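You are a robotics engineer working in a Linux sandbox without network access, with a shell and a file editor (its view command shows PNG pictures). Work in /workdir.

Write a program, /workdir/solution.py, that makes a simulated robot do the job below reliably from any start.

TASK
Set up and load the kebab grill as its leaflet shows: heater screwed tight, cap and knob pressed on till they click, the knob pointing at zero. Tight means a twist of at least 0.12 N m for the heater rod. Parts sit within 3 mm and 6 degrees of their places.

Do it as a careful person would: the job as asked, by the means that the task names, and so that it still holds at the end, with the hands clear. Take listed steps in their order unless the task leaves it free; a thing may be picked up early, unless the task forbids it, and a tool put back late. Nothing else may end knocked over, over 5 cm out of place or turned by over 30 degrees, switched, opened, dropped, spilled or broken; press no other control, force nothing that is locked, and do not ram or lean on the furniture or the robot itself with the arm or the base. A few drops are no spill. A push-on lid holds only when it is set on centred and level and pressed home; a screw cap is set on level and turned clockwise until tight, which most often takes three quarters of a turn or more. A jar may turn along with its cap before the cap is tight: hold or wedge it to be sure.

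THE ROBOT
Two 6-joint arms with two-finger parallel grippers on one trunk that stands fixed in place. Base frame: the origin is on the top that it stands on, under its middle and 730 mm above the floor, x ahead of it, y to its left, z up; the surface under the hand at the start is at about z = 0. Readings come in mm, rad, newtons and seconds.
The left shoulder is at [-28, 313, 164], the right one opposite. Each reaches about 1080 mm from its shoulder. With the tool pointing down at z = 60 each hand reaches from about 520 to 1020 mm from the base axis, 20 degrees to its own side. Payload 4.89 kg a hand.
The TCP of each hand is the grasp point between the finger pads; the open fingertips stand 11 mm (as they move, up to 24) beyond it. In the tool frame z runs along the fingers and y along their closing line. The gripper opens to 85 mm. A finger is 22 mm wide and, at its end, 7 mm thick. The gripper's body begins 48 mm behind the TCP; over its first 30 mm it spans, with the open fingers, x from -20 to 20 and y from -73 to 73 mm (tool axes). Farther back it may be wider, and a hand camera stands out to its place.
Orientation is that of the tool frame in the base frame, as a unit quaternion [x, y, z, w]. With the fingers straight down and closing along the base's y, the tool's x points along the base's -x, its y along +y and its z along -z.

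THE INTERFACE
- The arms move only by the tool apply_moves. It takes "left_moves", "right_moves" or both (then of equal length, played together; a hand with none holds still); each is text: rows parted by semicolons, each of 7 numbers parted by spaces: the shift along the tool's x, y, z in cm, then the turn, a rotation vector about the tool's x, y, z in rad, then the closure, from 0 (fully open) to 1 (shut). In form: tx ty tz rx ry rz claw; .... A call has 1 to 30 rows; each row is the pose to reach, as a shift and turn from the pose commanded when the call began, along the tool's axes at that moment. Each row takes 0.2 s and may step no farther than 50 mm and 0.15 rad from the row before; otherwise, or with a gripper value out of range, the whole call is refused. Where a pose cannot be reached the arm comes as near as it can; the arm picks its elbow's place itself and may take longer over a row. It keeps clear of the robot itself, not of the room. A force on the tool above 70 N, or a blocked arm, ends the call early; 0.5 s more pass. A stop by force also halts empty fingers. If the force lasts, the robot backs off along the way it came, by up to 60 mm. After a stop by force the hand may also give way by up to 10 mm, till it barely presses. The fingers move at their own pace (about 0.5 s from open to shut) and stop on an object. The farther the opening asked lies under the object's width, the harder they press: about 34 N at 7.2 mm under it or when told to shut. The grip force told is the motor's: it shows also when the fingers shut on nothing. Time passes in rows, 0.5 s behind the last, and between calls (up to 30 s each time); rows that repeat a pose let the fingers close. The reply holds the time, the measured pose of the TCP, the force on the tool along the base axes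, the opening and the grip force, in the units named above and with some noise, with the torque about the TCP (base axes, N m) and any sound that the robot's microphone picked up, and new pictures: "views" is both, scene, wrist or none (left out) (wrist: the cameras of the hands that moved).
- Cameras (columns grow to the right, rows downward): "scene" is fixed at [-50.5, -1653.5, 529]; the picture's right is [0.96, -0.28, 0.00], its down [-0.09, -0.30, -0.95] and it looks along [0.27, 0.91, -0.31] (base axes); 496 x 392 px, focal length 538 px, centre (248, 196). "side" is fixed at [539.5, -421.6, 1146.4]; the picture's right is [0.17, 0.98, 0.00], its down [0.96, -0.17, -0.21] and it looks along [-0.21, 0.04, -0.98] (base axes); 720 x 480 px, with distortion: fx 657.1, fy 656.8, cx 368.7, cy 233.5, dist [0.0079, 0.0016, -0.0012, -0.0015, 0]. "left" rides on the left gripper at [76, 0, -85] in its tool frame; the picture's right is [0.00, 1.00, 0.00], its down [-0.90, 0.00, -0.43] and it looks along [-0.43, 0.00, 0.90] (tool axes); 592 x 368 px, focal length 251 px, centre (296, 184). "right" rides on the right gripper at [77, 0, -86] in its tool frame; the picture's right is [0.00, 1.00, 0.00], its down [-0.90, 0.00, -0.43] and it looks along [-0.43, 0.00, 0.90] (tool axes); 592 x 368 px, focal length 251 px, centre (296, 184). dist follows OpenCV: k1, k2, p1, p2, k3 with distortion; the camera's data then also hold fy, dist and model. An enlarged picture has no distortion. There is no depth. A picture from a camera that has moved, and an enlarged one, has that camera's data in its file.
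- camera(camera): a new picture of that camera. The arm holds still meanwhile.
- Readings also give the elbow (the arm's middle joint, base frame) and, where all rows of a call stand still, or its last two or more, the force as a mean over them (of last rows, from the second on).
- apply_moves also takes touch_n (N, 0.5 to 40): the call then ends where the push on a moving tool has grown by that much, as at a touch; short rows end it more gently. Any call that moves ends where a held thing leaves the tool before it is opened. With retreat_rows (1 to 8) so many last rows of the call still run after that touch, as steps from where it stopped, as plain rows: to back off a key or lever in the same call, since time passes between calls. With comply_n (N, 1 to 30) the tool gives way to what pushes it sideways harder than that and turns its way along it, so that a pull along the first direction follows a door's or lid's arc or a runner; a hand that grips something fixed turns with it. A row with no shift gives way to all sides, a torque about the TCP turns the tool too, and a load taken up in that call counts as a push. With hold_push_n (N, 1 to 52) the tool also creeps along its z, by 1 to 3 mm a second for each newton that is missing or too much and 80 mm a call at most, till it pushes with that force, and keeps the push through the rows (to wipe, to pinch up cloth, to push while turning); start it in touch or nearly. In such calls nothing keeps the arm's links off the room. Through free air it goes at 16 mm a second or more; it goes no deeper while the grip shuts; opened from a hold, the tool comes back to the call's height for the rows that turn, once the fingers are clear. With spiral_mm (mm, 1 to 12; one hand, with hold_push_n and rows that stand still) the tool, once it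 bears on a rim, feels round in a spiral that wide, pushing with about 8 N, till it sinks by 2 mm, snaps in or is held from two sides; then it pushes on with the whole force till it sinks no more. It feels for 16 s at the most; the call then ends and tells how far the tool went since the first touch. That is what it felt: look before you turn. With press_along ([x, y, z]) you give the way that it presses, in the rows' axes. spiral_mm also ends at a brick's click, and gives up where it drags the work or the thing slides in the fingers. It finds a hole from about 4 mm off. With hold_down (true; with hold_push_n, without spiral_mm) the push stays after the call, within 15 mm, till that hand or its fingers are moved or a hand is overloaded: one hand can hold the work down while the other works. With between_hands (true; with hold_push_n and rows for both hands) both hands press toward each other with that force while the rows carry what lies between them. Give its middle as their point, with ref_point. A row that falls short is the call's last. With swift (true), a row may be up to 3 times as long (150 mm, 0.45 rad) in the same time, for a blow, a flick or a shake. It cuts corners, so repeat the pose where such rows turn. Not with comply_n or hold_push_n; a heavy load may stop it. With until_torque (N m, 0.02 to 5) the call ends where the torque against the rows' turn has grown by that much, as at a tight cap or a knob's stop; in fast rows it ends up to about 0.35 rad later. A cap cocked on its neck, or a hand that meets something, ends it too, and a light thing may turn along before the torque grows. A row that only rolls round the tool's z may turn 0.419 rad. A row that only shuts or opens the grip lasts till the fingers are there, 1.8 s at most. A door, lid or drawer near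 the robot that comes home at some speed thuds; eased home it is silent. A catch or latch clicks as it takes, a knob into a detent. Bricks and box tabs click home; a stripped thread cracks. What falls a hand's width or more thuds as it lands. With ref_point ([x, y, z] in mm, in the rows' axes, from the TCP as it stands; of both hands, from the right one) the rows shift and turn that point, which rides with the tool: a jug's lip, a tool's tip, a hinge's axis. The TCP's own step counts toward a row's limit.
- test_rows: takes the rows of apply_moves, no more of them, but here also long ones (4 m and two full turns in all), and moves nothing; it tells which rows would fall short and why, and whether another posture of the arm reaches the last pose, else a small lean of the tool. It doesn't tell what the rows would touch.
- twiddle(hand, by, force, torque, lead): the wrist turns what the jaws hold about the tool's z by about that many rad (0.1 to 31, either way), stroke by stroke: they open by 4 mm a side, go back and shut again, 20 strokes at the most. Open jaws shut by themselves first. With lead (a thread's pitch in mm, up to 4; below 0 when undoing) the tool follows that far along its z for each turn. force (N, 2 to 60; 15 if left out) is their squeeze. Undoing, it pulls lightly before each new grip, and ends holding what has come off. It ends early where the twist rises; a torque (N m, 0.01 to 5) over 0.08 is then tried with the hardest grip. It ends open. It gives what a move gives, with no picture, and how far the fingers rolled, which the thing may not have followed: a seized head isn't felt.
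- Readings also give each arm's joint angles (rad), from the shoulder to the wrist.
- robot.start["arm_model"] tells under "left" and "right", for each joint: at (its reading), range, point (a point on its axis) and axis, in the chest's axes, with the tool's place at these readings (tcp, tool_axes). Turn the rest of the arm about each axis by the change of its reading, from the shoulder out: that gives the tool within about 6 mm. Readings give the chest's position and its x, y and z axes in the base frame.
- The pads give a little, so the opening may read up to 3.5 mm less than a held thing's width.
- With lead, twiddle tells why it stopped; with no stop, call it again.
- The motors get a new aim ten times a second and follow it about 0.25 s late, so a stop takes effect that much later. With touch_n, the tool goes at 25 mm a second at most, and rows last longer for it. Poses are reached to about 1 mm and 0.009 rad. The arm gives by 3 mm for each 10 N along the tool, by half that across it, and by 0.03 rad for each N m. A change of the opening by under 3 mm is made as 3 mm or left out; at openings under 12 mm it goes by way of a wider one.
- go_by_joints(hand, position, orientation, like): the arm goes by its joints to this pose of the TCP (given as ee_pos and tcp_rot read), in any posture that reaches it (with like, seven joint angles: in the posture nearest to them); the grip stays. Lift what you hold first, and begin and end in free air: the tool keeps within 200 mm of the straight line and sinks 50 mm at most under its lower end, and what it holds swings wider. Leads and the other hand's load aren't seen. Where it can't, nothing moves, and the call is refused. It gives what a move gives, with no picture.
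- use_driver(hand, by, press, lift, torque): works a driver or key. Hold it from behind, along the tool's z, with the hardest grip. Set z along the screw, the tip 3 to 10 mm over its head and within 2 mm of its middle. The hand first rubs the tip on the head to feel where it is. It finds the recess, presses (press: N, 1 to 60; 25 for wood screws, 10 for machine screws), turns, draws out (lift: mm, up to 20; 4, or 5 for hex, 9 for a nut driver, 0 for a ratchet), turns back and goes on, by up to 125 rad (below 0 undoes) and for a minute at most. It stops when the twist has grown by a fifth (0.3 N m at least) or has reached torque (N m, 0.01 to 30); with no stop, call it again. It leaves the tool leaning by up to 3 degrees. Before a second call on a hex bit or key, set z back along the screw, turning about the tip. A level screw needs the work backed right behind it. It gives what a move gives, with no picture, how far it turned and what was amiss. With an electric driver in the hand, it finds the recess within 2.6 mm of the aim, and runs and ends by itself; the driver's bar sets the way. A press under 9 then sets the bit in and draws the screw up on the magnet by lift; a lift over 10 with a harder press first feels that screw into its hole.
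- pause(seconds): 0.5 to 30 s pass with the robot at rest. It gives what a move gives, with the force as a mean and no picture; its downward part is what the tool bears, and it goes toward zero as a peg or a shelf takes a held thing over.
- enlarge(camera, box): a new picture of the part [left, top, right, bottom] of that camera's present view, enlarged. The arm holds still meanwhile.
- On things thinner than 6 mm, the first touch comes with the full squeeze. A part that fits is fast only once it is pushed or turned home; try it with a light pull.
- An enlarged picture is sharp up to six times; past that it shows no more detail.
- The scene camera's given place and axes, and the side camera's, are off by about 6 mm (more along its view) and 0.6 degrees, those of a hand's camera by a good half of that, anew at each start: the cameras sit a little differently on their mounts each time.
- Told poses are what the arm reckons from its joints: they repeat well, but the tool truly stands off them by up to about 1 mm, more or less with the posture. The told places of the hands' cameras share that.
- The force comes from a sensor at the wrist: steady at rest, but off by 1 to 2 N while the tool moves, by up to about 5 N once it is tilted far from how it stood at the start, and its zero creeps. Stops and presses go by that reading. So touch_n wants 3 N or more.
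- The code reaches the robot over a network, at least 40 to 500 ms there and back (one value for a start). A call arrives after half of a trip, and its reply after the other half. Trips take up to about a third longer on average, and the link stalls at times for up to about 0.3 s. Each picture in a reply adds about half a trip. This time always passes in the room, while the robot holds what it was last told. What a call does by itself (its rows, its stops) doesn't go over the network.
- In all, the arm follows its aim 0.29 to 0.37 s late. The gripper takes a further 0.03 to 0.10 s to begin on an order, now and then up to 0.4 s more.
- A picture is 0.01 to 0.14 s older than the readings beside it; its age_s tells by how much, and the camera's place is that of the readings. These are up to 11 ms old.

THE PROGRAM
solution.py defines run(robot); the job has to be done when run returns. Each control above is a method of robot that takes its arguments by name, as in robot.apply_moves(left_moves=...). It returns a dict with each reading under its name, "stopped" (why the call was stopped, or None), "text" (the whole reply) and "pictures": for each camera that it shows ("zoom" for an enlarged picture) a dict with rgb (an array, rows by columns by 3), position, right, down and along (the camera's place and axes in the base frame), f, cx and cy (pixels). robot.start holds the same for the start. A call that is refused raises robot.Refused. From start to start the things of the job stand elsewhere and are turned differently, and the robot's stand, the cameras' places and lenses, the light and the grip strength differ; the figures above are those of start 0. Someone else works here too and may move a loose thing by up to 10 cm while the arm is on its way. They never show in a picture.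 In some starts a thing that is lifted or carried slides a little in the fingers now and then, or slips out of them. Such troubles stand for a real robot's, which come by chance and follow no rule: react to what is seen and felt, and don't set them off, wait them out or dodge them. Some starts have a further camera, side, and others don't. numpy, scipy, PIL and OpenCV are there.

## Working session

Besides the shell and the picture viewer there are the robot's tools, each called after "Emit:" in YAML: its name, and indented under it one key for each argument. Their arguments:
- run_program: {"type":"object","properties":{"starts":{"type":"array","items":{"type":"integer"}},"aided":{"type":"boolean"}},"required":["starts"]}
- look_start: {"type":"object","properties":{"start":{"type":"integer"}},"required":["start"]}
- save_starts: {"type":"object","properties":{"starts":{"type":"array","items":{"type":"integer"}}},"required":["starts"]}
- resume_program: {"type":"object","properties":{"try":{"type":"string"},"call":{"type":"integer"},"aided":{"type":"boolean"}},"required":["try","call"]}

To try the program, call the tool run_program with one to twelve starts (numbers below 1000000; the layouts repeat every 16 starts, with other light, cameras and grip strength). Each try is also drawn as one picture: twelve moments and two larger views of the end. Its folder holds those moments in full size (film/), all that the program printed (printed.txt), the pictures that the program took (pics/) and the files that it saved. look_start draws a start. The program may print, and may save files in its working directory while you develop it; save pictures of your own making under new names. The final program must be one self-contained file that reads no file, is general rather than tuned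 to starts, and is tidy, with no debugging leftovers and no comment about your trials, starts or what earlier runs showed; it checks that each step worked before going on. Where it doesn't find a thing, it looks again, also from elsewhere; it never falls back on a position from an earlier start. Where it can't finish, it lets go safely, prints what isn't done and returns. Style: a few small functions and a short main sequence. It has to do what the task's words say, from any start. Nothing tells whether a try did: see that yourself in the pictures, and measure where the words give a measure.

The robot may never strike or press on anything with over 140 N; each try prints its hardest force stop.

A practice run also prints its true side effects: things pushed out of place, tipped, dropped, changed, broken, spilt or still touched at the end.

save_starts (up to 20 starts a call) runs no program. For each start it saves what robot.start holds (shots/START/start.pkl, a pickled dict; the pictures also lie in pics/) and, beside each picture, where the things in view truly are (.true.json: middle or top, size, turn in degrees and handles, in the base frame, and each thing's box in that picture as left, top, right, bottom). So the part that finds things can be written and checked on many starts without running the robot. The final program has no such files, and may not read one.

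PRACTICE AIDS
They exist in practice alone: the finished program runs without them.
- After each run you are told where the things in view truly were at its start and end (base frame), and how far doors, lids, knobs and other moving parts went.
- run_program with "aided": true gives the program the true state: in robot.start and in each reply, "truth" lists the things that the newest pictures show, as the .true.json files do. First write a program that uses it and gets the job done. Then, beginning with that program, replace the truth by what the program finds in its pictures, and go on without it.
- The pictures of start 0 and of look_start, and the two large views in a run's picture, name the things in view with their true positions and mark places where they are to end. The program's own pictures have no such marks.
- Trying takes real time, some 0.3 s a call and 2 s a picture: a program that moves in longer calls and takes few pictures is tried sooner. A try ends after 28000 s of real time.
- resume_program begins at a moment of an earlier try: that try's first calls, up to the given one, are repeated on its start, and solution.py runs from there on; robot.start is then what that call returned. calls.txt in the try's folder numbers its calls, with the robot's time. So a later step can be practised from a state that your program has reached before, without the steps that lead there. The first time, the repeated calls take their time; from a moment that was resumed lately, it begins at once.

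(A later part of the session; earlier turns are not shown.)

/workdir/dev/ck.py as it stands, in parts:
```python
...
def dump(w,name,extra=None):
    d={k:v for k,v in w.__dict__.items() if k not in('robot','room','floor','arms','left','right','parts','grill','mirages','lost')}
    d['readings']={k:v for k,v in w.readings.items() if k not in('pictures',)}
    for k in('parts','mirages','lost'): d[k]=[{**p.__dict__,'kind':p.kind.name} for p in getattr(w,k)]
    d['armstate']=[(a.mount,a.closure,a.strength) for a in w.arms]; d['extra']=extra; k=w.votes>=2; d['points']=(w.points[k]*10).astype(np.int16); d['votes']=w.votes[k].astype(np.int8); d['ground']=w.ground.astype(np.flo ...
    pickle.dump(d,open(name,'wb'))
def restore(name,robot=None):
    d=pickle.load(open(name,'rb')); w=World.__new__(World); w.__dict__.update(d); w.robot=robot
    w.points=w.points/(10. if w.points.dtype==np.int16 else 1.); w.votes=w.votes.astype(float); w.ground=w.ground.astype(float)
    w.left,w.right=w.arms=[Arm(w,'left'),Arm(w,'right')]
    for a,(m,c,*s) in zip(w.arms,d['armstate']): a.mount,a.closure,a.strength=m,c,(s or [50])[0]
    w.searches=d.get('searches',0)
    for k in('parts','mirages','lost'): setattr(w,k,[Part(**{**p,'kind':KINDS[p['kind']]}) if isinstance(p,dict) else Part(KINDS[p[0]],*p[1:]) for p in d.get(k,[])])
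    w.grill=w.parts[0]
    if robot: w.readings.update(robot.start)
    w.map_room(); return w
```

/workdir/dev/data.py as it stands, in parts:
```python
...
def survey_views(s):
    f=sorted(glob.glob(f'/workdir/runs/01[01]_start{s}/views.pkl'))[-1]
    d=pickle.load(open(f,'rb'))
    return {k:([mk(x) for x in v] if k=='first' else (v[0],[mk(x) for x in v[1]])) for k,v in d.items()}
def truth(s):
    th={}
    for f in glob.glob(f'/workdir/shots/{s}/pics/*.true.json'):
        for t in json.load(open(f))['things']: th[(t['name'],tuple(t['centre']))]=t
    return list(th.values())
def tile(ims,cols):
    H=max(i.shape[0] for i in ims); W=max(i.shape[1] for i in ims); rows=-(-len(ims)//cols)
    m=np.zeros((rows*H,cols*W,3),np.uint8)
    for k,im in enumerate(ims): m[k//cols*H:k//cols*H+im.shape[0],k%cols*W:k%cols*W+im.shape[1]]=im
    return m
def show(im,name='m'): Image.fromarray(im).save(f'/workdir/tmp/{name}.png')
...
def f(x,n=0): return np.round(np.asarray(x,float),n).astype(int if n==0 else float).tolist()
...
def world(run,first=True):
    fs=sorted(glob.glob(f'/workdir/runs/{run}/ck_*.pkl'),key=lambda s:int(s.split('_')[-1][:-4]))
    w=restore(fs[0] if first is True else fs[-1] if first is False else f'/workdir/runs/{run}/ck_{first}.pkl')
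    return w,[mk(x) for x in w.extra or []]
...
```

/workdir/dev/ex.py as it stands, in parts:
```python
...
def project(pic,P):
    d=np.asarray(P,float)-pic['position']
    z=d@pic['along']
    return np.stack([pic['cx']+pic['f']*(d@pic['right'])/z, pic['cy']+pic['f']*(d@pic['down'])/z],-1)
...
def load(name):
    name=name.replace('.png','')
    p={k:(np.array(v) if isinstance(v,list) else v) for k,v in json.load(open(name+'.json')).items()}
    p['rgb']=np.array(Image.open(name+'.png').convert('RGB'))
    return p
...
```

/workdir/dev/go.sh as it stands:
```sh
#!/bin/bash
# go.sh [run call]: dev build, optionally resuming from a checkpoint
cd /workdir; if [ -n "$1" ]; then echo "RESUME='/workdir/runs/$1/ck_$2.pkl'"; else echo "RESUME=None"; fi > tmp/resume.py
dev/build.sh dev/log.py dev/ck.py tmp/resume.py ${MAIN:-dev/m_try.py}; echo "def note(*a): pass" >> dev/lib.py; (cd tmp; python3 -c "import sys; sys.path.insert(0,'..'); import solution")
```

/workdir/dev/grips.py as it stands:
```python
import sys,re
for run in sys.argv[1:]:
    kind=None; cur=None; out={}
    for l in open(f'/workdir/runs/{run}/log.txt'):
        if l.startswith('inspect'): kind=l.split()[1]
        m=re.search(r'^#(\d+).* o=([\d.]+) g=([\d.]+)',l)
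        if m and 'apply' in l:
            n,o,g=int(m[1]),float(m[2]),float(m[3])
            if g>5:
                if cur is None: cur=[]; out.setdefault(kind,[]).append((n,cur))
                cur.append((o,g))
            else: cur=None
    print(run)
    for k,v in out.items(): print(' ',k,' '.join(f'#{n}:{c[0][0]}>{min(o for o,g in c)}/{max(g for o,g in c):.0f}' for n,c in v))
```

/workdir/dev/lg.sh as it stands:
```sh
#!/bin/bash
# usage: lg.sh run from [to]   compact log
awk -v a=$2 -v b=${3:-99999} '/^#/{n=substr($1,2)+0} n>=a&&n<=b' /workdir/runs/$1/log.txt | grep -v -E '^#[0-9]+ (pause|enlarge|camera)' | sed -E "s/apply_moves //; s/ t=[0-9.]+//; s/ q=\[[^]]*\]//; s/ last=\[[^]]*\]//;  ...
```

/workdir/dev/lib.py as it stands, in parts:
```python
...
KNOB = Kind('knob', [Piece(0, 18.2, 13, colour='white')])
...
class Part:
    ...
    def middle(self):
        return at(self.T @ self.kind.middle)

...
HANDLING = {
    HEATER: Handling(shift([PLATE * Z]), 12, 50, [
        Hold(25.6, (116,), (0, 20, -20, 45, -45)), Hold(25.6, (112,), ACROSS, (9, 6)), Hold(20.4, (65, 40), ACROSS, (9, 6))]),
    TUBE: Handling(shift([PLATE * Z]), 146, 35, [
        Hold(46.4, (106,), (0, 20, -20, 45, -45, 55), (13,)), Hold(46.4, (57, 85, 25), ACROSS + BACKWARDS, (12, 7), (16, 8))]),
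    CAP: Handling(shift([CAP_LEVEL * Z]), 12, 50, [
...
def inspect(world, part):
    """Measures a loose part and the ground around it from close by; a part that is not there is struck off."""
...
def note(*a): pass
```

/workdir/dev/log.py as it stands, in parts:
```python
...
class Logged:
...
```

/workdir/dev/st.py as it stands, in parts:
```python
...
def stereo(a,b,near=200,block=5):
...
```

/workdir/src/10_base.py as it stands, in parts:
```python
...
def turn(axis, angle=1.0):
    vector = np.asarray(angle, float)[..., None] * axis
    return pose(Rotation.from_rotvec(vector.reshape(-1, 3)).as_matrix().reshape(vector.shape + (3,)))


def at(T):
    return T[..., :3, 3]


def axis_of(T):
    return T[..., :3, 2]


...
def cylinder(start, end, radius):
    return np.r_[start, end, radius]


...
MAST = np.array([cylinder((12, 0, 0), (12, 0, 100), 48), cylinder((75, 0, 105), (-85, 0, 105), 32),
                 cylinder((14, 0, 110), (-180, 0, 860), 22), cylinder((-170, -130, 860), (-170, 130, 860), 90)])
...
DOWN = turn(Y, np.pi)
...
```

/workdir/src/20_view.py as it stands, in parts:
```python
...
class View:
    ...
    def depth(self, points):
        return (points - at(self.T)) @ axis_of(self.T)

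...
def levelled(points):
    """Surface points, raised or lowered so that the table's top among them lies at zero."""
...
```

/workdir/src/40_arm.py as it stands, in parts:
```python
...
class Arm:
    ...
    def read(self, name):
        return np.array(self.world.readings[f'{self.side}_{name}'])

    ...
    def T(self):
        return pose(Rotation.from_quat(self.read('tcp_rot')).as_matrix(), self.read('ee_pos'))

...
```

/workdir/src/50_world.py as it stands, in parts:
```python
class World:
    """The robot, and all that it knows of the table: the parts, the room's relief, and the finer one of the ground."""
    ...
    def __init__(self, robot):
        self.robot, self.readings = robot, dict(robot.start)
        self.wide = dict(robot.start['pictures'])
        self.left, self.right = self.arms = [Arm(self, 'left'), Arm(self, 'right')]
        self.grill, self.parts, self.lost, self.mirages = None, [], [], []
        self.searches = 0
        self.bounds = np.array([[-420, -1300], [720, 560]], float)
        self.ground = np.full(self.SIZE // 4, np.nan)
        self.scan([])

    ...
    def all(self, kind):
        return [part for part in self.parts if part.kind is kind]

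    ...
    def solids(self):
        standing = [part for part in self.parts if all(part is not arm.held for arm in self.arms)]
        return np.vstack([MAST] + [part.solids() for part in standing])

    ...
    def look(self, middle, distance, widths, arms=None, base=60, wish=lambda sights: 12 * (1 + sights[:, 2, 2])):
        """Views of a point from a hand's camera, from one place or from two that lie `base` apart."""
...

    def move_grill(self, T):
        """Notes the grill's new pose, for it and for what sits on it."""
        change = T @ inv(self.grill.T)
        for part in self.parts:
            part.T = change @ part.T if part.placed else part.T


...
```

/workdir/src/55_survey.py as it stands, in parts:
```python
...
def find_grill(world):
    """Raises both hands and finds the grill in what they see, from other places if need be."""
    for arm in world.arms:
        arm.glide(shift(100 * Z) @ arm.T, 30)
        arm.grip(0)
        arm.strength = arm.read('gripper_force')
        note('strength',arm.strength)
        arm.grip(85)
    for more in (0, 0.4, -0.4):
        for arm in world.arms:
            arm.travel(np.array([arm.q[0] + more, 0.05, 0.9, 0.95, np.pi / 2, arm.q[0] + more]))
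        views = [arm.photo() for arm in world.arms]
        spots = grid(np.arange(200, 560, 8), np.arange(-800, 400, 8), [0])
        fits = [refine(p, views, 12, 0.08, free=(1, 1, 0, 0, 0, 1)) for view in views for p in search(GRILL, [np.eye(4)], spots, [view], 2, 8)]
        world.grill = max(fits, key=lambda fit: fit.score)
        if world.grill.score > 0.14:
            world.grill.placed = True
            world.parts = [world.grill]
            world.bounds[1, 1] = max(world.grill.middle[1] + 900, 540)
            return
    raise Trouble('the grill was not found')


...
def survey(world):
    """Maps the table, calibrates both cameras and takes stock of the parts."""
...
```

View /workdir/tmp/m.png

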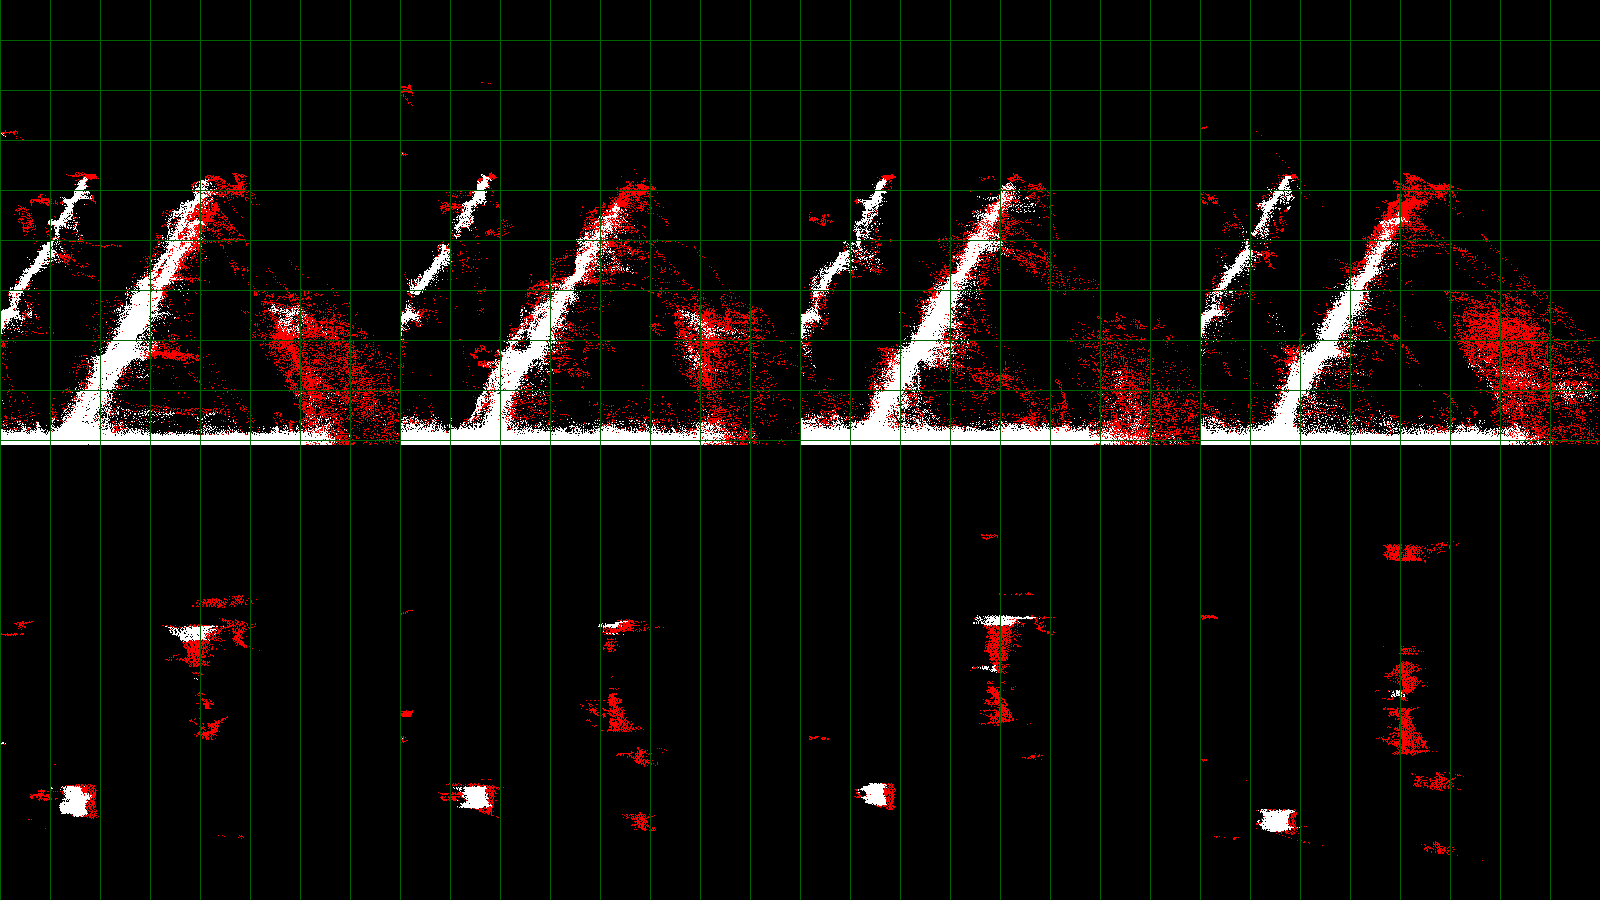

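```bash
cd /workdir/dev; cat > _a.py <<'E'
from why import *
for s in range(16):
    t=[x for x in truth(s) if 'grill' in x['name']][0]
    d=pickle.load(open(f'/workdir/shots/{s}/start.pkl','rb'))
    print(s,t['centre'],t.get('turn',t.get('turned')), 'scene',f(d['pictures']['scene']['position']), d['left_ee_pos'], d['right_ee_pos'])
print(t)
E
python3 _a.py; ls ../shots ../shots/0/pics
```

```text
0 [333.0, -430.0, 38.0] None scene [-50, -1654, 529] [466.6, -87.8, 345.7] [351.5, -889.7, 358.9]
1 [356.0, 7.0, 38.0] None scene [202, -957, 512] [456.8, 434.7, 306.7] [653.5, -282.0, 272.3]
2 [343.0, -395.0, 38.0] None scene [500, -528, 1185] [472.1, -50.4, 293.4] [350.3, -898.0, 258.9]
3 [342.0, -495.0, 38.0] None scene [526, -295, 1134] [472.7, -45.9, 282.7] [341.9, -930.4, 282.4]
4 [343.0, -95.0, 38.0] None scene [601, -992, 430] [473.4, -36.8, 282.7] [460.2, -565.6, 367.3]
5 [336.0, -399.0, 38.0] None scene [513, 566, 482] [472.8, -47.4, 275.9] [351.2, -891.8, 280.0]
6 [343.0, -145.0, 38.0] None scene [487, 754, 564] [385.3, -49.0, 336.0] [374.4, -465.2, 304.8]
7 [349.0, -499.0, 38.0] None scene [587, -1732, 526] [560.6, -24.6, 319.3] [341.9, -930.5, 271.6]
8 [292.0, -445.0, 38.0] None scene [540, 468, 440] [387.9, -18.4, 353.6] [198.9, -955.3, 271.5]
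9 [342.0, -495.0, 38.0] None scene [-128, -1324, 528] [473.5, -33.7, 287.5] [653.8, -281.9, 272.4]
10 [293.0, -445.0, 38.0] None scene [-102, -45, 847] [388.3, -1.8, 352.0] [69.0, -767.6, 272.8]
11 [309.0, -85.0, 38.0] None scene [457, 854, 505] [473.6, -33.0, 276.4] [466.9, -569.5, 343.4]
12 [342.0, 5.0, 38.0] None scene [318, -912, 502] [561.5, 2.0, 316.9] [653.3, -282.2, 271.8]
13 [357.0, -391.0, 38.0] None scene [508, 488, 555] [559.4, -38.1, 334.6] [350.3, -897.5, 330.5]
14 [355.0, -16.0, 38.0] None scene [392, -967, 403] [560.8, 16.1, 339.1] [654.2, -282.3, 271.7]
15 [303.0, -296.0, 38.0] None scene [96, 630, 500] [467.1, -84.0, 368.1] [341.8, -930.8, 271.6]
{'name': 'grill base', 'centre': [303.0, -296.0, 38.0], 'size': [216.0, 281.0, 76.0], 'yaw': -89.0, 'tilt': 0, 'foot_top_z': [0.0, 76.0], 'box': [52, 0, 225, 100]}
../shots:
0
1
10
11
12
13
14
15
2
3
4
5
6
7
8
9

../shots/0/pics:
000_left.json
000_left.png
000_left.true.json
000_right.json
000_right.png
000_right.true.json
000_scene.json
000_scene.png
000_scene.true.json
000_side.json
000_side.png
000_side.true.json
```

```bash
cd /workdir/dev; ls ../runs/011_start8 ../runs/015_start15 ../runs/014_start12 ../runs/015_start13| grep -v ck_ | tr '\n' ' '; ls ../runs/015_start15 ../runs/014_start12 ../runs/014_start7 | grep ck_ | head;  cat > _a.py <<'E'
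from why import *
d=survey_views(8); print({k:(len(v) if k=='first' else (v[0],len(v[1]))) for k,v in d.items()})
E
python3 _a.py
```

```text
../runs/011_start8: calls.txt film.png printed.txt solution.py views.pkl  ../runs/014_start12: calls.txt film.png log.txt printed.txt solution.py  ../runs/015_start13: calls.txt film.png log.txt printed.txt solution.py  ../runs/015_start15: calls.txt film.png log.txt printed.txt solution.py ck_82.pkl
{'first': 2, 0: ('left', 4), 1: ('left', 4), 2: ('right', 4), 3: ('right', 4)}
```

```bash
cd /workdir/dev; cat > _a.py <<'E'
from why import *
ims=[]
for s in (8,10,11,15,13,14,4,1):
    d=survey_views(s); gy=[x for x in truth(s) if 'grill' in x['name']][0]['centre']
    P=[]
    for k in range(4):
        vs=d[k][1]; middle=np.array([330,gy[1]+(390,130,-130,-390)[k],0])
        for v in vs: v.hidden=np.zeros(v.rgb.shape[:2],np.uint8) if not hasattr(v,'hidden') else v.hidden
        vs=sorted(vs,key=lambda v:v.f)
        a,b=vs[:2]
        try: P.append(levelled(stereo(a,b,middle,0.4*a.depth(middle),a.depth(middle)+80)))
        except Exception as e: print(e)
    P=np.vstack(P); im=np.zeros((400,400,3),np.uint8)
    p=P[(P[:,0]>450)&(P[:,0]<849)&(P[:,2]<390)&(P[:,2]>-5)]; im[(390-p[:,2]).astype(int),(p[:,0]-450).astype(int)]=255
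    im[:,::50]=(0,100,0); im[40::50]=(0,100,0); cv2.putText(im,f'{s} gx={gy[0]}',(10,30),0,0.8,(255,255,0),2); ims.append(im)
show(tile(ims,4))
E
python3 _a.py
```

```text
(no output)
```

View /workdir/tmp/m.png

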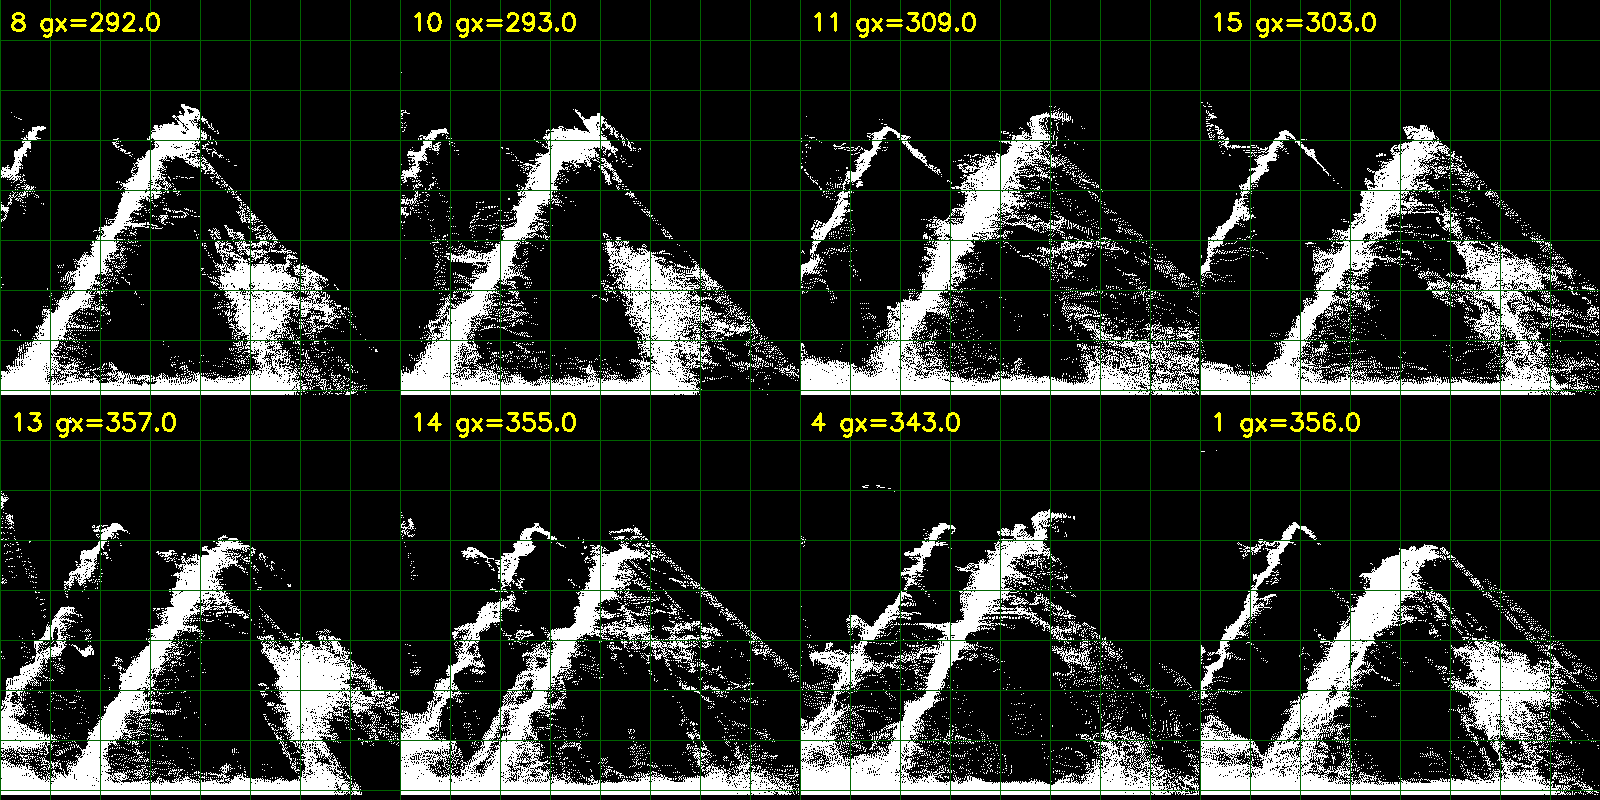

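```bash
cd /workdir; grep -E '^(inspect|check|leg|!!|==|look_for|again|confirm|z )' runs/027_start5/log.txt | awk '/== +cap 0/{p=1} /== +cup 0/{p=0} p' | sed 's/, /,/g' | cut -c1-170
```

```text
==  cap 0 226 575
z 11.31
inspect cup [235.83,-223.73,10.0] [0.0,0.0,1.0] 0.83 moved 3.7
leg 4.52 right [0.09,-0.33,-0.94] 66.0
check cup 0.39 [-0.13,-0.1,0.0]
confirm cup 0.32 [0.15,0.15,0.26] [-0.35,-0.07,0.0]
==  cup 7 257 616
z 1.2
inspect cup [108.2,-305.99,0.0] [0.0,0.0,1.0] 0.82 moved 1.89
leg 6.21 left [-0.15,-0.15,-0.98] 66.0
check cup 0.46 [1.35,0.12,0.0]
!! 274 the fingers met something beside the cup
==  cup 7 275 638
z 11.38
inspect cup [237.08,-152.68,10.0] [0.0,0.0,1.0] 0.82 moved 1.99
leg 1.79 left [0.1,-0.18,-0.98] 66.0
check cup 0.54 [0.11,0.26,0.0]
!! 291 the cup is not in the hand
==  cup 7 293 654
look_for cup [237.13,-152.46,0.0] [(array([ 310.,-206.,  10.]),array([-0.18, 0.12, 0.98]),np.float64(0.7811479805716197))]
z 11.8
inspect cup [307.91,-203.83,10.0] [0.0,0.0,1.0] 0.84 moved 1.4
leg 1.73 left [-0.0,-0.21,-0.98] 66.0
check cup 0.55 [-0.24,-0.11,0.0]
confirm cup 0.35 [0.41,0.05,-0.83] [-1.17,1.59,-0.0]
==  cup 6 335 703
z 0.61
inspect cup [138.46,-209.09,0.0] [0.0,0.0,1.0] 0.83 moved 5.6
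leg 5.12 right [0.09,-0.33,-0.94] 66.0
check cup 0.43 [-1.44,-0.5,0.0]
confirm cup 0.32 [0.5,-0.41,0.45] [0.33,0.35,0.0]
==  cup 5 370 758
z 1.39
inspect cup [526.37,-86.64,0.0] [0.0,0.0,1.0] 0.84 moved 6.05
leg 1.99 left [0.1,0.18,-0.98] 66.0
check cup 0.47 [1.9,-1.29,0.0]
confirm cup 0.38 [0.16,0.46,0.51] [-0.34,0.41,0.0]
==  cup 4 404 799
z 10.47
inspect cup [306.12,-25.77,10.0] [0.0,0.0,1.0] 0.84 moved 4.39
leg 3.53 right [0.2,-0.05,-0.98] 66.0
check cup 0.59 [-0.99,-0.58,0.0]
confirm cup 0.35 [0.58,-0.64,-0.86] [0.27,0.28,0.0]
==  cup 3 437 859
z 1.35
inspect cup [13.27,-114.47,0.0] [0.0,0.0,1.0] 0.87 moved 3.93
leg inf left [0.21,0.0,-0.98] 66.0
!! 446 no way to move the cup
==  cup 3 447 871
z 1.29
inspect cup [418.67,71.47,0.0] [0.0,0.0,1.0] 0.86 moved 9.04
leg 2.6 right [0.18,0.1,-0.98] 66.0
check cup 0.53 [0.64,-0.42,0.0]
confirm cup 0.31 [0.81,0.05,-3.17] [-1.46,1.79,0.0]
==  cup 2 480 929
z 0.14
inspect cup [108.3,-306.17,0.0] [0.0,0.0,1.0] 0.77 moved 1.29
leg inf left [0.21,0.0,-0.98] 66.0
!! 487 no way to move the cup
==  cup 2 488 939
z -0.42
inspect cup [13.64,-114.32,0.0] [0.0,0.0,1.0] 0.77 moved 0.4
leg 8.08 left [-0.09,0.33,-0.94] 66.0
check cup 0.62 [0.66,-0.46,0.0]
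confirm cup 0.39 [-0.49,0.58,-3.31] [-1.14,1.34,-0.0]
==  cup 1 529 1002
z 0.46
inspect cup [109.74,-306.38,0.0] [0.0,0.0,1.0] 0.75 moved 1.46
leg 3.65 left [-0.25,-0.43,-0.87] 66.0
check cup 0.31 [0.01,0.84,0.0]
again: the cup or its seat does not show
again: the cup or its seat does not show
again: the cup or its seat does not show
!! 568 the cup or its seat does not show
==  cup 1 573 1053
z -14.03
inspect cup [110.89,-307.31,3.43] [0.21,0.06,0.98] 0.62 moved 62.61
leg 2.29 left [0.17,0.3,-0.94] 66.0
check cup 0.27 [0.22,1.59,0.0]
!! 589 the cup is not in the hand
==  cup 1 591 1070
look_for cup [112.68,-305.12,0.0] [(array([ 104.,-307.,   6.]),array([-0.02,-0.04, 1.  ]),np.float64(0.7849870939426844))]
z 1.23
inspect cup [103.71,-307.66,0.0] [0.0,0.0,1.0] 0.85 moved 5.67
leg 2.81 left [-0.09,-0.33,-0.94] 66.0
check cup 0.38 [0.21,0.52,0.0]
again: the cup met something
again: the cup met something
again: the cup met something
!! 629 the cup met something
==  cup 1 634 1126
z -0.09
inspect cup [108.78,-286.57,0.0] [0.0,0.0,1.0] 0.81 moved 35.35
leg 2.55 left [-0.0,-0.34,-0.94] 66.0
check cup 0.41 [0.1,0.01,0.0]
confirm cup 0.41 [-0.27,0.18,0.31] [-0.5,0.24,0.0]
```

```bash
cd /workdir; c() { W=${3:-135} dev/lg.sh 027_start5 $1 $2 | sed -E "s/ M=\[[^]]*\]//; s/'press_along': \[[^]]*\]//; s/\{'touch_n': ([0-9]+)\}/T\1/"; }; c 272 275; echo; c 543 572; echo; c 586 590
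```

```text
check cup 0.46 [1.35,0.12,0.0]
#273 left T6 rows=12 p=[110.6,-304.0,88.3] F=[-0.7,-0.5,0.8] o=66.4 g=0.0 | left hand out of reach,appr
#274 left T4 rows=30 p=[110.6,-304.1,88.3] F=[-0.8,-0.3,0.8] o=66.4 g=0.1 | left hand out of reach,appr
!! 274 the fingers met something beside the cup
#275 left  rows=7 p=[111.1,-303.3,163.7] F=[-0.4,-0.8,0.6] o=66.4 g=0.0
==  cup 7 275 638

#543 left T6 rows=12 p=[113.7,-299.2,51.1] F=[-1.2,-1.2,1.5] o=66.1 g=0.0
#544 left T4 rows=11 p=[113.7,-298.3,30.7] F=[-1.0,-1.4,1.1] o=66.1 g=0.1
#545 left  rows=1 p=[113.7,-298.2,30.6] F=[-1.0,-1.2,1.2] o=56.9 g=0.2
#546 left  rows=1 p=[113.7,-298.2,30.6] F=[-1.0,-1.2,1.0] o=54.0 g=0.2
#547 left  rows=1 p=[113.7,-298.2,30.7] F=[-0.9,-1.2,1.2] o=50.8 g=30.2
#548 left  rows=4 p=[113.8,-298.1,46.1] F=[-1.0,-1.1,0.6] o=50.8 g=30.3
#549 left  rows=4 p=[113.3,-298.3,105.9] F=[-1.1,-0.9,0.8] o=50.4 g=29.3
#550 left  rows=9 p=[300.6,-360.9,179.9] F=[-1.2,-0.5,0.0] o=50.4 g=29.4
#551 left  rows=4 p=[299.6,-360.5,128.6] F=[-1.0,-0.3,0.2] o=50.4 g=28.9
  hand 0.1 [3.46,0.73,0.02] [-0.04,-0.19,0.01]
  hand 0.13 [2.56,0.46,3.1] [0.14,-10.12,0.28]
line_up cup grill 0.19 [-0.25,-0.83,0.0]
#554 left T8 rows=3 p=[302.5,-368.2,117.5] F=[-0.7,-0.5,0.4] o=50.4 g=28.9
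#555 left T8 rows=1 p=[301.9,-367.0,117.4] F=[-0.5,-0.3,0.2] o=50.4 g=29.6
#556 left T8 rows=1 p=[301.5,-367.9,117.7] F=[-1.0,-0.1,0.3] o=50.4 g=29.5
  hand 0.1 [-0.07,-0.15,0.02] [0.01,-0.07,-0.01]
  hand 0.12 [-1.79,-0.31,1.74] [-0.04,-3.61,-0.03]
line_up cup grill 0.23 [0.25,0.29,0.0]
#559 left T8 rows=1 p=[302.2,-367.3,118.4] F=[-1.0,-0.2,0.0] o=50.4 g=28.8
  hand 0.08 [-0.18,-0.14,0.02] [0.01,-0.05,-0.0]
  hand 0.09 [0.64,-0.07,-0.29] [-0.14,1.46,0.23]
line_up cup grill 0.24 [-0.03,-0.42,0.0]
again: the cup or its seat does not show
#562 left  rows=3 p=[302.6,-367.3,134.9] F=[-0.9,-0.2,0.0] o=50.4 g=28.6
  hand 0.09 [-0.24,0.51,-0.03] [-0.02,0.09,0.02]
  hand 0.1 [2.17,0.11,-2.86] [-0.08,3.62,-0.0]
line_up cup grill 0.24 [-0.38,-0.62,0.0]
again: the cup or its seat does not show
#565 left  rows=1 p=[302.6,-367.3,135.0] F=[-0.8,-0.4,-0.1] o=50.4 g=28.8
  hand 0.1 [-0.37,0.56,-0.02] [-0.04,0.04,0.01]
  hand 0.11 [2.69,-0.15,-3.92] [-0.12,1.76,0.14]
line_up cup grill 0.24 [-0.39,-0.63,0.0]
again: the cup or its seat does not show
#568 left  rows=1 p=[302.6,-367.3,135.0] F=[-0.9,-0.4,-0.3] o=50.4 g=29.0
!! 568 the cup or its seat does not show
#569 left  rows=9 p=[109.7,-304.3,161.5] F=[-0.5,-0.6,0.6] o=50.4 g=29.4
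#570 left  rows=4 p=[110.2,-304.9,111.4] F=[-0.8,-0.8,0.8] o=50.4 g=28.5
#571 left T5 rows=12 p=[110.6,-304.0,102.4] F=[0.2,0.8,0.4] o=50.4 g=29.1 | stopped in row 4 (left hand)
#572 left  rows=1 p=[110.3,-304.3,103.6] F=[-0.6,-0.4,0.5] o=62.5 g=0.1

#586 left T4 rows=10 p=[119.6,-297.8,33.1] F=[-1.0,-0.9,1.2] o=66.4 g=0.0
#587 left  rows=1 p=[119.6,-297.9,33.1] F=[-1.1,-0.9,1.1] o=57.2 g=0.2
#588 left  rows=1 p=[119.6,-297.9,33.0] F=[-1.2,-1.0,1.3] o=54.4 g=0.0
#589 left  rows=1 p=[119.5,-297.7,35.1] F=[-0.9,-1.4,3.1] o=42.5 g=0.5 | stopped in row 1 (left hand): the held th
!! 589 the cup is not in the hand
#590 left  rows=1 p=[119.5,-297.5,34.7] F=[-0.8,-1.3,1.1] o=60.5 g=0.1
```

```bash
cd /workdir; python3 dev/grips.py 027_start2 027_start9 | cut -c1-400; for r in 027_start2 027_start9; do grep -E '^(inspect|check|leg|!!|relay|look_for|again|confirm|z )' runs/$r/log.txt | awk '/inspect knob/{p=1} p' | sed 's/, /,/g' | cut -c1-170; done
```

```text
027_start2
  None #2:0.0>0.0/39 #5:0.0>0.0/40
  heater #103:25.6>25.6/53
  tube #140:47.1>47.1/52
  cap #178:22.8>22.8/52
  cup #208:51.7>51.7/30 #240:51.7>50.7/30 #274:52.1>52.1/35 #307:51.7>51.1/31 #335:52.1>52.1/34 #370:51.1>50.7/30 #400:51.7>51.7/30 #435:50.7>50.4/26
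  skewer #467:27.2>27.2/18 #506:15.6>15.6/23 #540:27.6>27.6/19 #568:27.9>27.9/20 #595:27.6>27.6/22 #622:15.2>15.2/23 #655:14.8>14.8/20 #698:27.6>27.6/19 #724:15.2>15.2/22 #757:27.9>27.9/17 #783:14.8>14.8/20 #814:28.3>28.3/24 #839:15.2>15.2/25 #876:15.2>15.2/21 #899:15.6>15.6/24 #933:15.6>15.6/24 #961:15.6>15.6/23 #984:14.8>14.8/20
  knob #1018:27.6>27.6/52
027_start9
  None #2:0.0>0.0/34 #5:0.0>0.0/30
  heater #105:25.7>25.7/43
  tube #142:47.5>47.5/37
  cap #204:23.1>23.1/43
  cup #236:51.5>51.5/34 #268:50.2>50.2/25 #298:51.5>50.8/34 #333:52.1>52.1/34 #369:51.2>50.5/25 #401:51.5>51.5/33 #434:52.1>52.1/26 #468:52.1>52.1/34
  skewer #499:27.7>27.7/23 #523:27.7>27.7/21 #549:15.5>15.5/24 #575:28.4>28.4/26 #600:15.5>15.5/26 #632:28.1>28.1/20 #656:15.5>15.5/27 #701:15.2>15.2/23 #733:15.5>15.5/26 #757:15.5>15.5/25 #795:15.2>15.2/26 #829:28.1>28.1/25 #853:15.5>15.5/25 #899:15.5>15.5/22 #923:14.9>14.9/21 #984:14.9>14.9/22 #1052:15.5>15.5/25 #1076:15.5>15.5/22 #1099:15.2>15.2/26
  knob #1136:27.7>27.7/40 #1171:28.1>28.1/43 #1194:28.4>28.4/40
inspect knob [490.7,-243.08,0.0] [0.0,0.0,1.0] 0.64 moved 2.63
leg 9.72 left [0.0,0.0,-1.0] 42.0
check knob 0.41 [-0.29,0.75,0.0]
confirm knob 0.34 [-0.49,-0.29,-6.12] [4.48,-4.1,0.0]
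inspect knob [500.55,-244.18,0.0] [0.0,0.0,1.0] 0.71 moved 3.34
leg inf left [0.0,0.0,-1.0] 42.0
relay 10.4 left [-0.0,-0.0,-1.0] [400.0,-282.3,10.0] [0.0,0.0,1.0]
check knob 0.42 [-1.26,-0.85,0.0]
z 10.41
inspect knob [400.15,-281.99,10.0] [0.0,0.0,1.0] 0.65 moved 0.28
leg 8.63 left [0.13,-0.48,-0.87] 42.0
check knob 0.27 [-1.31,-0.73,0.0]
!! 1154 the knob has been moved
z 3.49
inspect knob [403.55,-286.28,7.81] [-0.2,0.22,0.95] 0.5 moved 3.8
leg inf left [0.0,0.0,-1.0] 42.0
relay 11.11 left [0.18,0.18,-0.97] [430.0,-222.3,10.0] [0.0,0.0,1.0]
check knob 0.32 [1.98,-1.64,0.0]
z 4.41
inspect knob [428.35,-219.14,8.65] [-0.22,0.16,0.96] 0.49 moved 6.19
leg inf left [0.0,0.0,-1.0] 42.0
relay 12.33 left [0.07,0.25,-0.97] [430.0,-282.3,10.0] [0.0,0.0,1.0]
check knob 0.35 [2.69,-0.34,0.0]
z 5.16
inspect knob [427.23,-281.54,9.41] [-0.22,0.16,0.96] 0.47 moved 5.55
leg inf left [0.0,0.0,-1.0] 42.0
relay 12.23 left [-0.13,-0.22,-0.97] [430.0,-282.3,10.0] [0.0,0.0,1.0]
check knob 0.23 [-2.21,1.35,0.0]
!! 1212 the knob has been moved
z 5.3
inspect knob [423.25,-275.43,9.37] [0.02,-0.19,0.98] 0.45 moved 3.41
leg inf left [0.0,0.0,-1.0] 42.0
relay 10.93 left [-0.18,-0.18,-0.97] [280.0,-312.3,10.0] [0.0,0.0,1.0]
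check knob 0.2 [0.22,-1.15,0.0]
!! 1225 the knob has been moved
z 3.13
inspect knob [419.97,-283.51,7.41] [0.17,0.23,0.96] 0.5 moved 5.13
leg inf left [0.0,0.0,-1.0] 42.0
relay 11.24 left [0.13,-0.22,-0.97] [490.0,-282.3,0.0] [0.0,0.0,1.0]
check knob 0.24 [3.3,2.52,0.0]
!! 1237 the knob has been moved
```

```bash
cd /workdir; cat > dev/m_x.py <<'E'

import time,os,traceback
def run(robot):
    r=Logged(robot); t0=time.time()
    try:
        w=World(r); views=survey(w)
        for v in views: v.cache={}
        dump(w,f'ck_{r.n}.pkl',[v.__dict__ for v in views])
        k=w.all(KNOB)[0]; inspect(w,k); out={'knob':[],'shaft':[]}
        for name,c in (('knob',k.middle),('shaft',at(w.grill.T@HANDLING[KNOB].seats[0])+5*Z)):
            for t in range(5):
                wanted=axis_of(turn(Z,1.57*t)@turn(Y,0.63*(t>0))@DOWN)
                try: out[name]+=w.look(c,190,[110],base=0,wish=lambda s:60*(1-axis_of(s)@wanted))
                except Trouble as e: note('!!',e)
        for v in out['knob']+out['shaft']: v.cache={}
        pickle.dump({k:[v.__dict__ for v in vs] for k,vs in out.items()},open('views.pkl','wb'))
        dump(w,f'ck_{r.n}.pkl'); print(r.n)
    except Exception: print(traceback.format_exc()[-400:])
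E
python3 - <<'E'
import re
p='src/50_world.py'; s=open(p).read()
s=s.replace("""        self.bounds = np.array([[-420, -1300], [720, 560]], float)
""","""        self.bounds, self.sill = np.array([[-420, -1300], [720, 560]], float), np.zeros((0, 7))
""")
s=s.replace("return np.vstack([MAST] + [part.solids() for part in standing])","return np.vstack([MAST, self.sill] + [part.solids() for part in standing])")
s=s.replace("""    def move_grill(self, T):""","""    def fence_in(self):
        \"\"\"Bounds the arms' room by the walls and the window sill, which show too poorly to be mapped.\"\"\"
        x, y, _ = at(self.grill.T)
        self.bounds[1] = x + 345, max(y + 900, 540)
        self.sill = cylinder((x + 355, y - 1500, 255), (x + 355, y + 1500, 255), 60)[None]

    def move_grill(self, T):""")
open(p,'w').write(s)
p='src/55_survey.py'; s=open(p).read()
s=s.replace("            world.bounds[1, 1] = max(world.grill.middle[1] + 900, 540)\n","            world.fence_in()\n")
open(p,'w').write(s)
p='dev/ck.py'; s=open(p).read()
s=s.replace("    w.grill=w.parts[0]\n","    w.grill=w.parts[0]\n    if 'sill' not in d: w.fence_in()\n")
open(p,'w').write(s)
E
MAIN=dev/m_x.py dev/go.sh
```

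```text
(no output)
```

Emit:
run_program:
  starts: [2,12]

```text
start 2: the program ran to its end; ended at 324 s after 131 calls; force stops 0; side effects: none; picture: runs/028_start2/film.png
truly, at the start (base frame, mm): grill base middle [343.0, -395.0, 38.0], turned -90.0 degrees; drip cup middle [527.0, -42.0, 9.0], turned -68.0 degrees; lamb skewer middle [403.0, -654.0, 15.0], turned -58.0 degrees; drip cup middle [318.0, -211.0, 19.0], turned 171.0 degrees; lamb skewer middle [352.0, -853.0, 15.0], turned 175.0 degrees; drip cup middle [163.0, -201.0, 9.0], turned -67.0 degrees; lamb skewer middle [227.0, -607.0, 29.0], turned 75.0 degrees; drip cup middle [73.0, -84.0, 9.0], turned 143.0 degrees; lamb skewer middle [148.0, -593.0, 15.0], turned -30.0 degrees; drip cup middle [237.0, -82.0, 19.0], turned 90.0 degrees; lamb skewer middle [401.0, -609.0, 15.0], turned -71.0 degrees; drip cup middle [444.0, 95.0, 9.0], turned 4.0 degrees; lamb skewer middle [153.0, -752.0, 15.0], turned -143.0 degrees; drip cup middle [181.0, 15.0, 14.0], turned 4.0 degrees; lamb skewer middle [163.0, -819.0, 15.0], turned 59.0 degrees; drip cup middle [313.0, -11.0, 19.0], turned 90.0 degrees
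truly, at the end (base frame, mm): grill base middle [343.0, -395.0, 38.0], turned -90.0 degrees; drip cup middle [527.0, -42.0, 9.0], turned -68.0 degrees; lamb skewer middle [403.0, -654.0, 15.0], turned -58.0 degrees; drip cup middle [318.0, -211.0, 19.0], turned 171.0 degrees; lamb skewer middle [352.0, -853.0, 15.0], turned 175.0 degrees; drip cup middle [163.0, -201.0, 9.0], turned -67.0 degrees; lamb skewer middle [227.0, -607.0, 29.0], turned 75.0 degrees; drip cup middle [73.0, -84.0, 9.0], turned 143.0 degrees; lamb skewer middle [148.0, -593.0, 15.0], turned -30.0 degrees; drip cup middle [237.0, -82.0, 19.0], turned 90.0 degrees; lamb skewer middle [401.0, -609.0, 15.0], turned -71.0 degrees; drip cup middle [444.0, 95.0, 9.0], turned 4.0 degrees; lamb skewer middle [153.0, -752.0, 15.0], turned -143.0 degrees; drip cup middle [181.0, 15.0, 14.0], turned 4.0 degrees; lamb skewer middle [163.0, -819.0, 15.0], turned 59.0 degrees; drip cup middle [313.0, -11.0, 19.0], turned 90.0 degrees
131

start 12: the program ran to its end; ended at 255 s after 92 calls; force stops 0; side effects: none; picture: runs/028_start12/film.png
truly, at the start (base frame, mm): grill base middle [342.0, 5.0, 38.0], turned -90.0 degrees; drip cup middle [268.0, 370.0, 19.0], turned -60.0 degrees; lamb skewer middle [100.0, -240.0, 15.0], turned 115.0 degrees; drip cup middle [313.0, 175.0, 19.0], turned 90.0 degrees; lamb skewer middle [382.0, -269.0, 15.0], turned 20.0 degrees; drip cup middle [237.0, 246.0, 19.0], turned 90.0 degrees; lamb skewer middle [352.0, -434.0, 15.0], turned -80.0 degrees; drip cup middle [74.0, 103.0, 9.0], turned -130.0 degrees; lamb skewer middle [162.0, -260.0, 15.0], turned 141.0 degrees; drip cup middle [156.0, 281.0, 9.0], turned 143.0 degrees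; lamb skewer middle [392.0, -205.0, 15.0], turned -161.0 degrees; drip cup middle [620.0, 307.0, 9.0], turned -179.0 degrees; lamb skewer middle [171.0, -181.0, 20.0], turned -68.0 degrees; drip cup middle [47.0, 257.0, 9.0], turned -154.0 degrees; lamb skewer middle [467.0, -83.0, 15.0], turned -28.0 degrees; drip cup middle [471.0, 472.0, 9.0], turned -10.0 degrees
truly, at the end (base frame, mm): grill base middle [342.0, 5.0, 38.0], turned -90.0 degrees; drip cup middle [268.0, 370.0, 19.0], turned -60.0 degrees; lamb skewer middle [100.0, -240.0, 15.0], turned 115.0 degrees; drip cup middle [313.0, 175.0, 19.0], turned 90.0 degrees; lamb skewer middle [382.0, -269.0, 15.0], turned 20.0 degrees; drip cup middle [237.0, 246.0, 19.0], turned 90.0 degrees; lamb skewer middle [352.0, -434.0, 15.0], turned -80.0 degrees; drip cup middle [74.0, 103.0, 9.0], turned -130.0 degrees; lamb skewer middle [162.0, -260.0, 15.0], turned 141.0 degrees; drip cup middle [156.0, 281.0, 9.0], turned 143.0 degrees; lamb skewer middle [392.0, -205.0, 15.0], turned -161.0 degrees; drip cup middle [620.0, 307.0, 9.0], turned -179.0 degrees; lamb skewer middle [171.0, -181.0, 20.0], turned -68.0 degrees; drip cup middle [47.0, 257.0, 9.0], turned -154.0 degrees; lamb skewer middle [467.0, -83.0, 15.0], turned -28.0 degrees; drip cup middle [471.0, 472.0, 9.0], turned -10.0 degrees
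Traceback (most recent call last):
  File "solution.py", line 1676, in run
    k=w.all(KNOB)[0]; inspect(w,k); out={'knob':[],'shaft':[]}
                      ~~~~~~~^^^^^
  File "solution.py", line 1277, in inspect
    raise Trouble(f'a {kind.name} is not where it was seen')
<run_path>.Trouble: a knob is not where it was seen
```

```bash
cd /workdir/dev; grep -E '^(inspect|!!|z )' ../runs/028_start12/log.txt; cat > _a.py <<'E'
from why import *
d=load('028_start2'); w,_=world('028_start2',False); k=w.all(KNOB)[0]
def crop(v,c,r=150):
    u=v.project(c[None])[0].astype(int); im=np.pad(v.rgb,((r,r),(r,r),(0,0))); return im[u[1]:u[1]+2*r,u[0]:u[0]+2*r]
print([v.rgb.shape for v in d['knob']][:1],[round(v.f) for v in d['knob']])
c=at(w.grill.T@HANDLING[KNOB].seats[0])
ims=[crop(v,k.middle) for v in d['knob']]; ims+=[np.zeros_like(ims[0])]*(5-len(ims))+[crop(v,c) for v in d['shaft']]
ims+=[np.zeros_like(ims[0])]*(10-len(ims))
fs=sorted(glob.glob('/workdir/runs/028_start12/pics/*.png'),key=lambda s:int(s.split('/')[-1].split('_')[0]))[-2:]
ims+=[cv2.resize(np.array(Image.open(x).convert('RGB')),(300,187)) for x in fs]
show(tile(ims,5))
E
python3 _a.py
```

```text
z -0.73
inspect knob [364.66, 229.73, 0.0] [0.0, 0.0, 1.0] 0.32 moved 6.21
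[(368, 592, 3)] [973, 973, 964, 973, 974]
```

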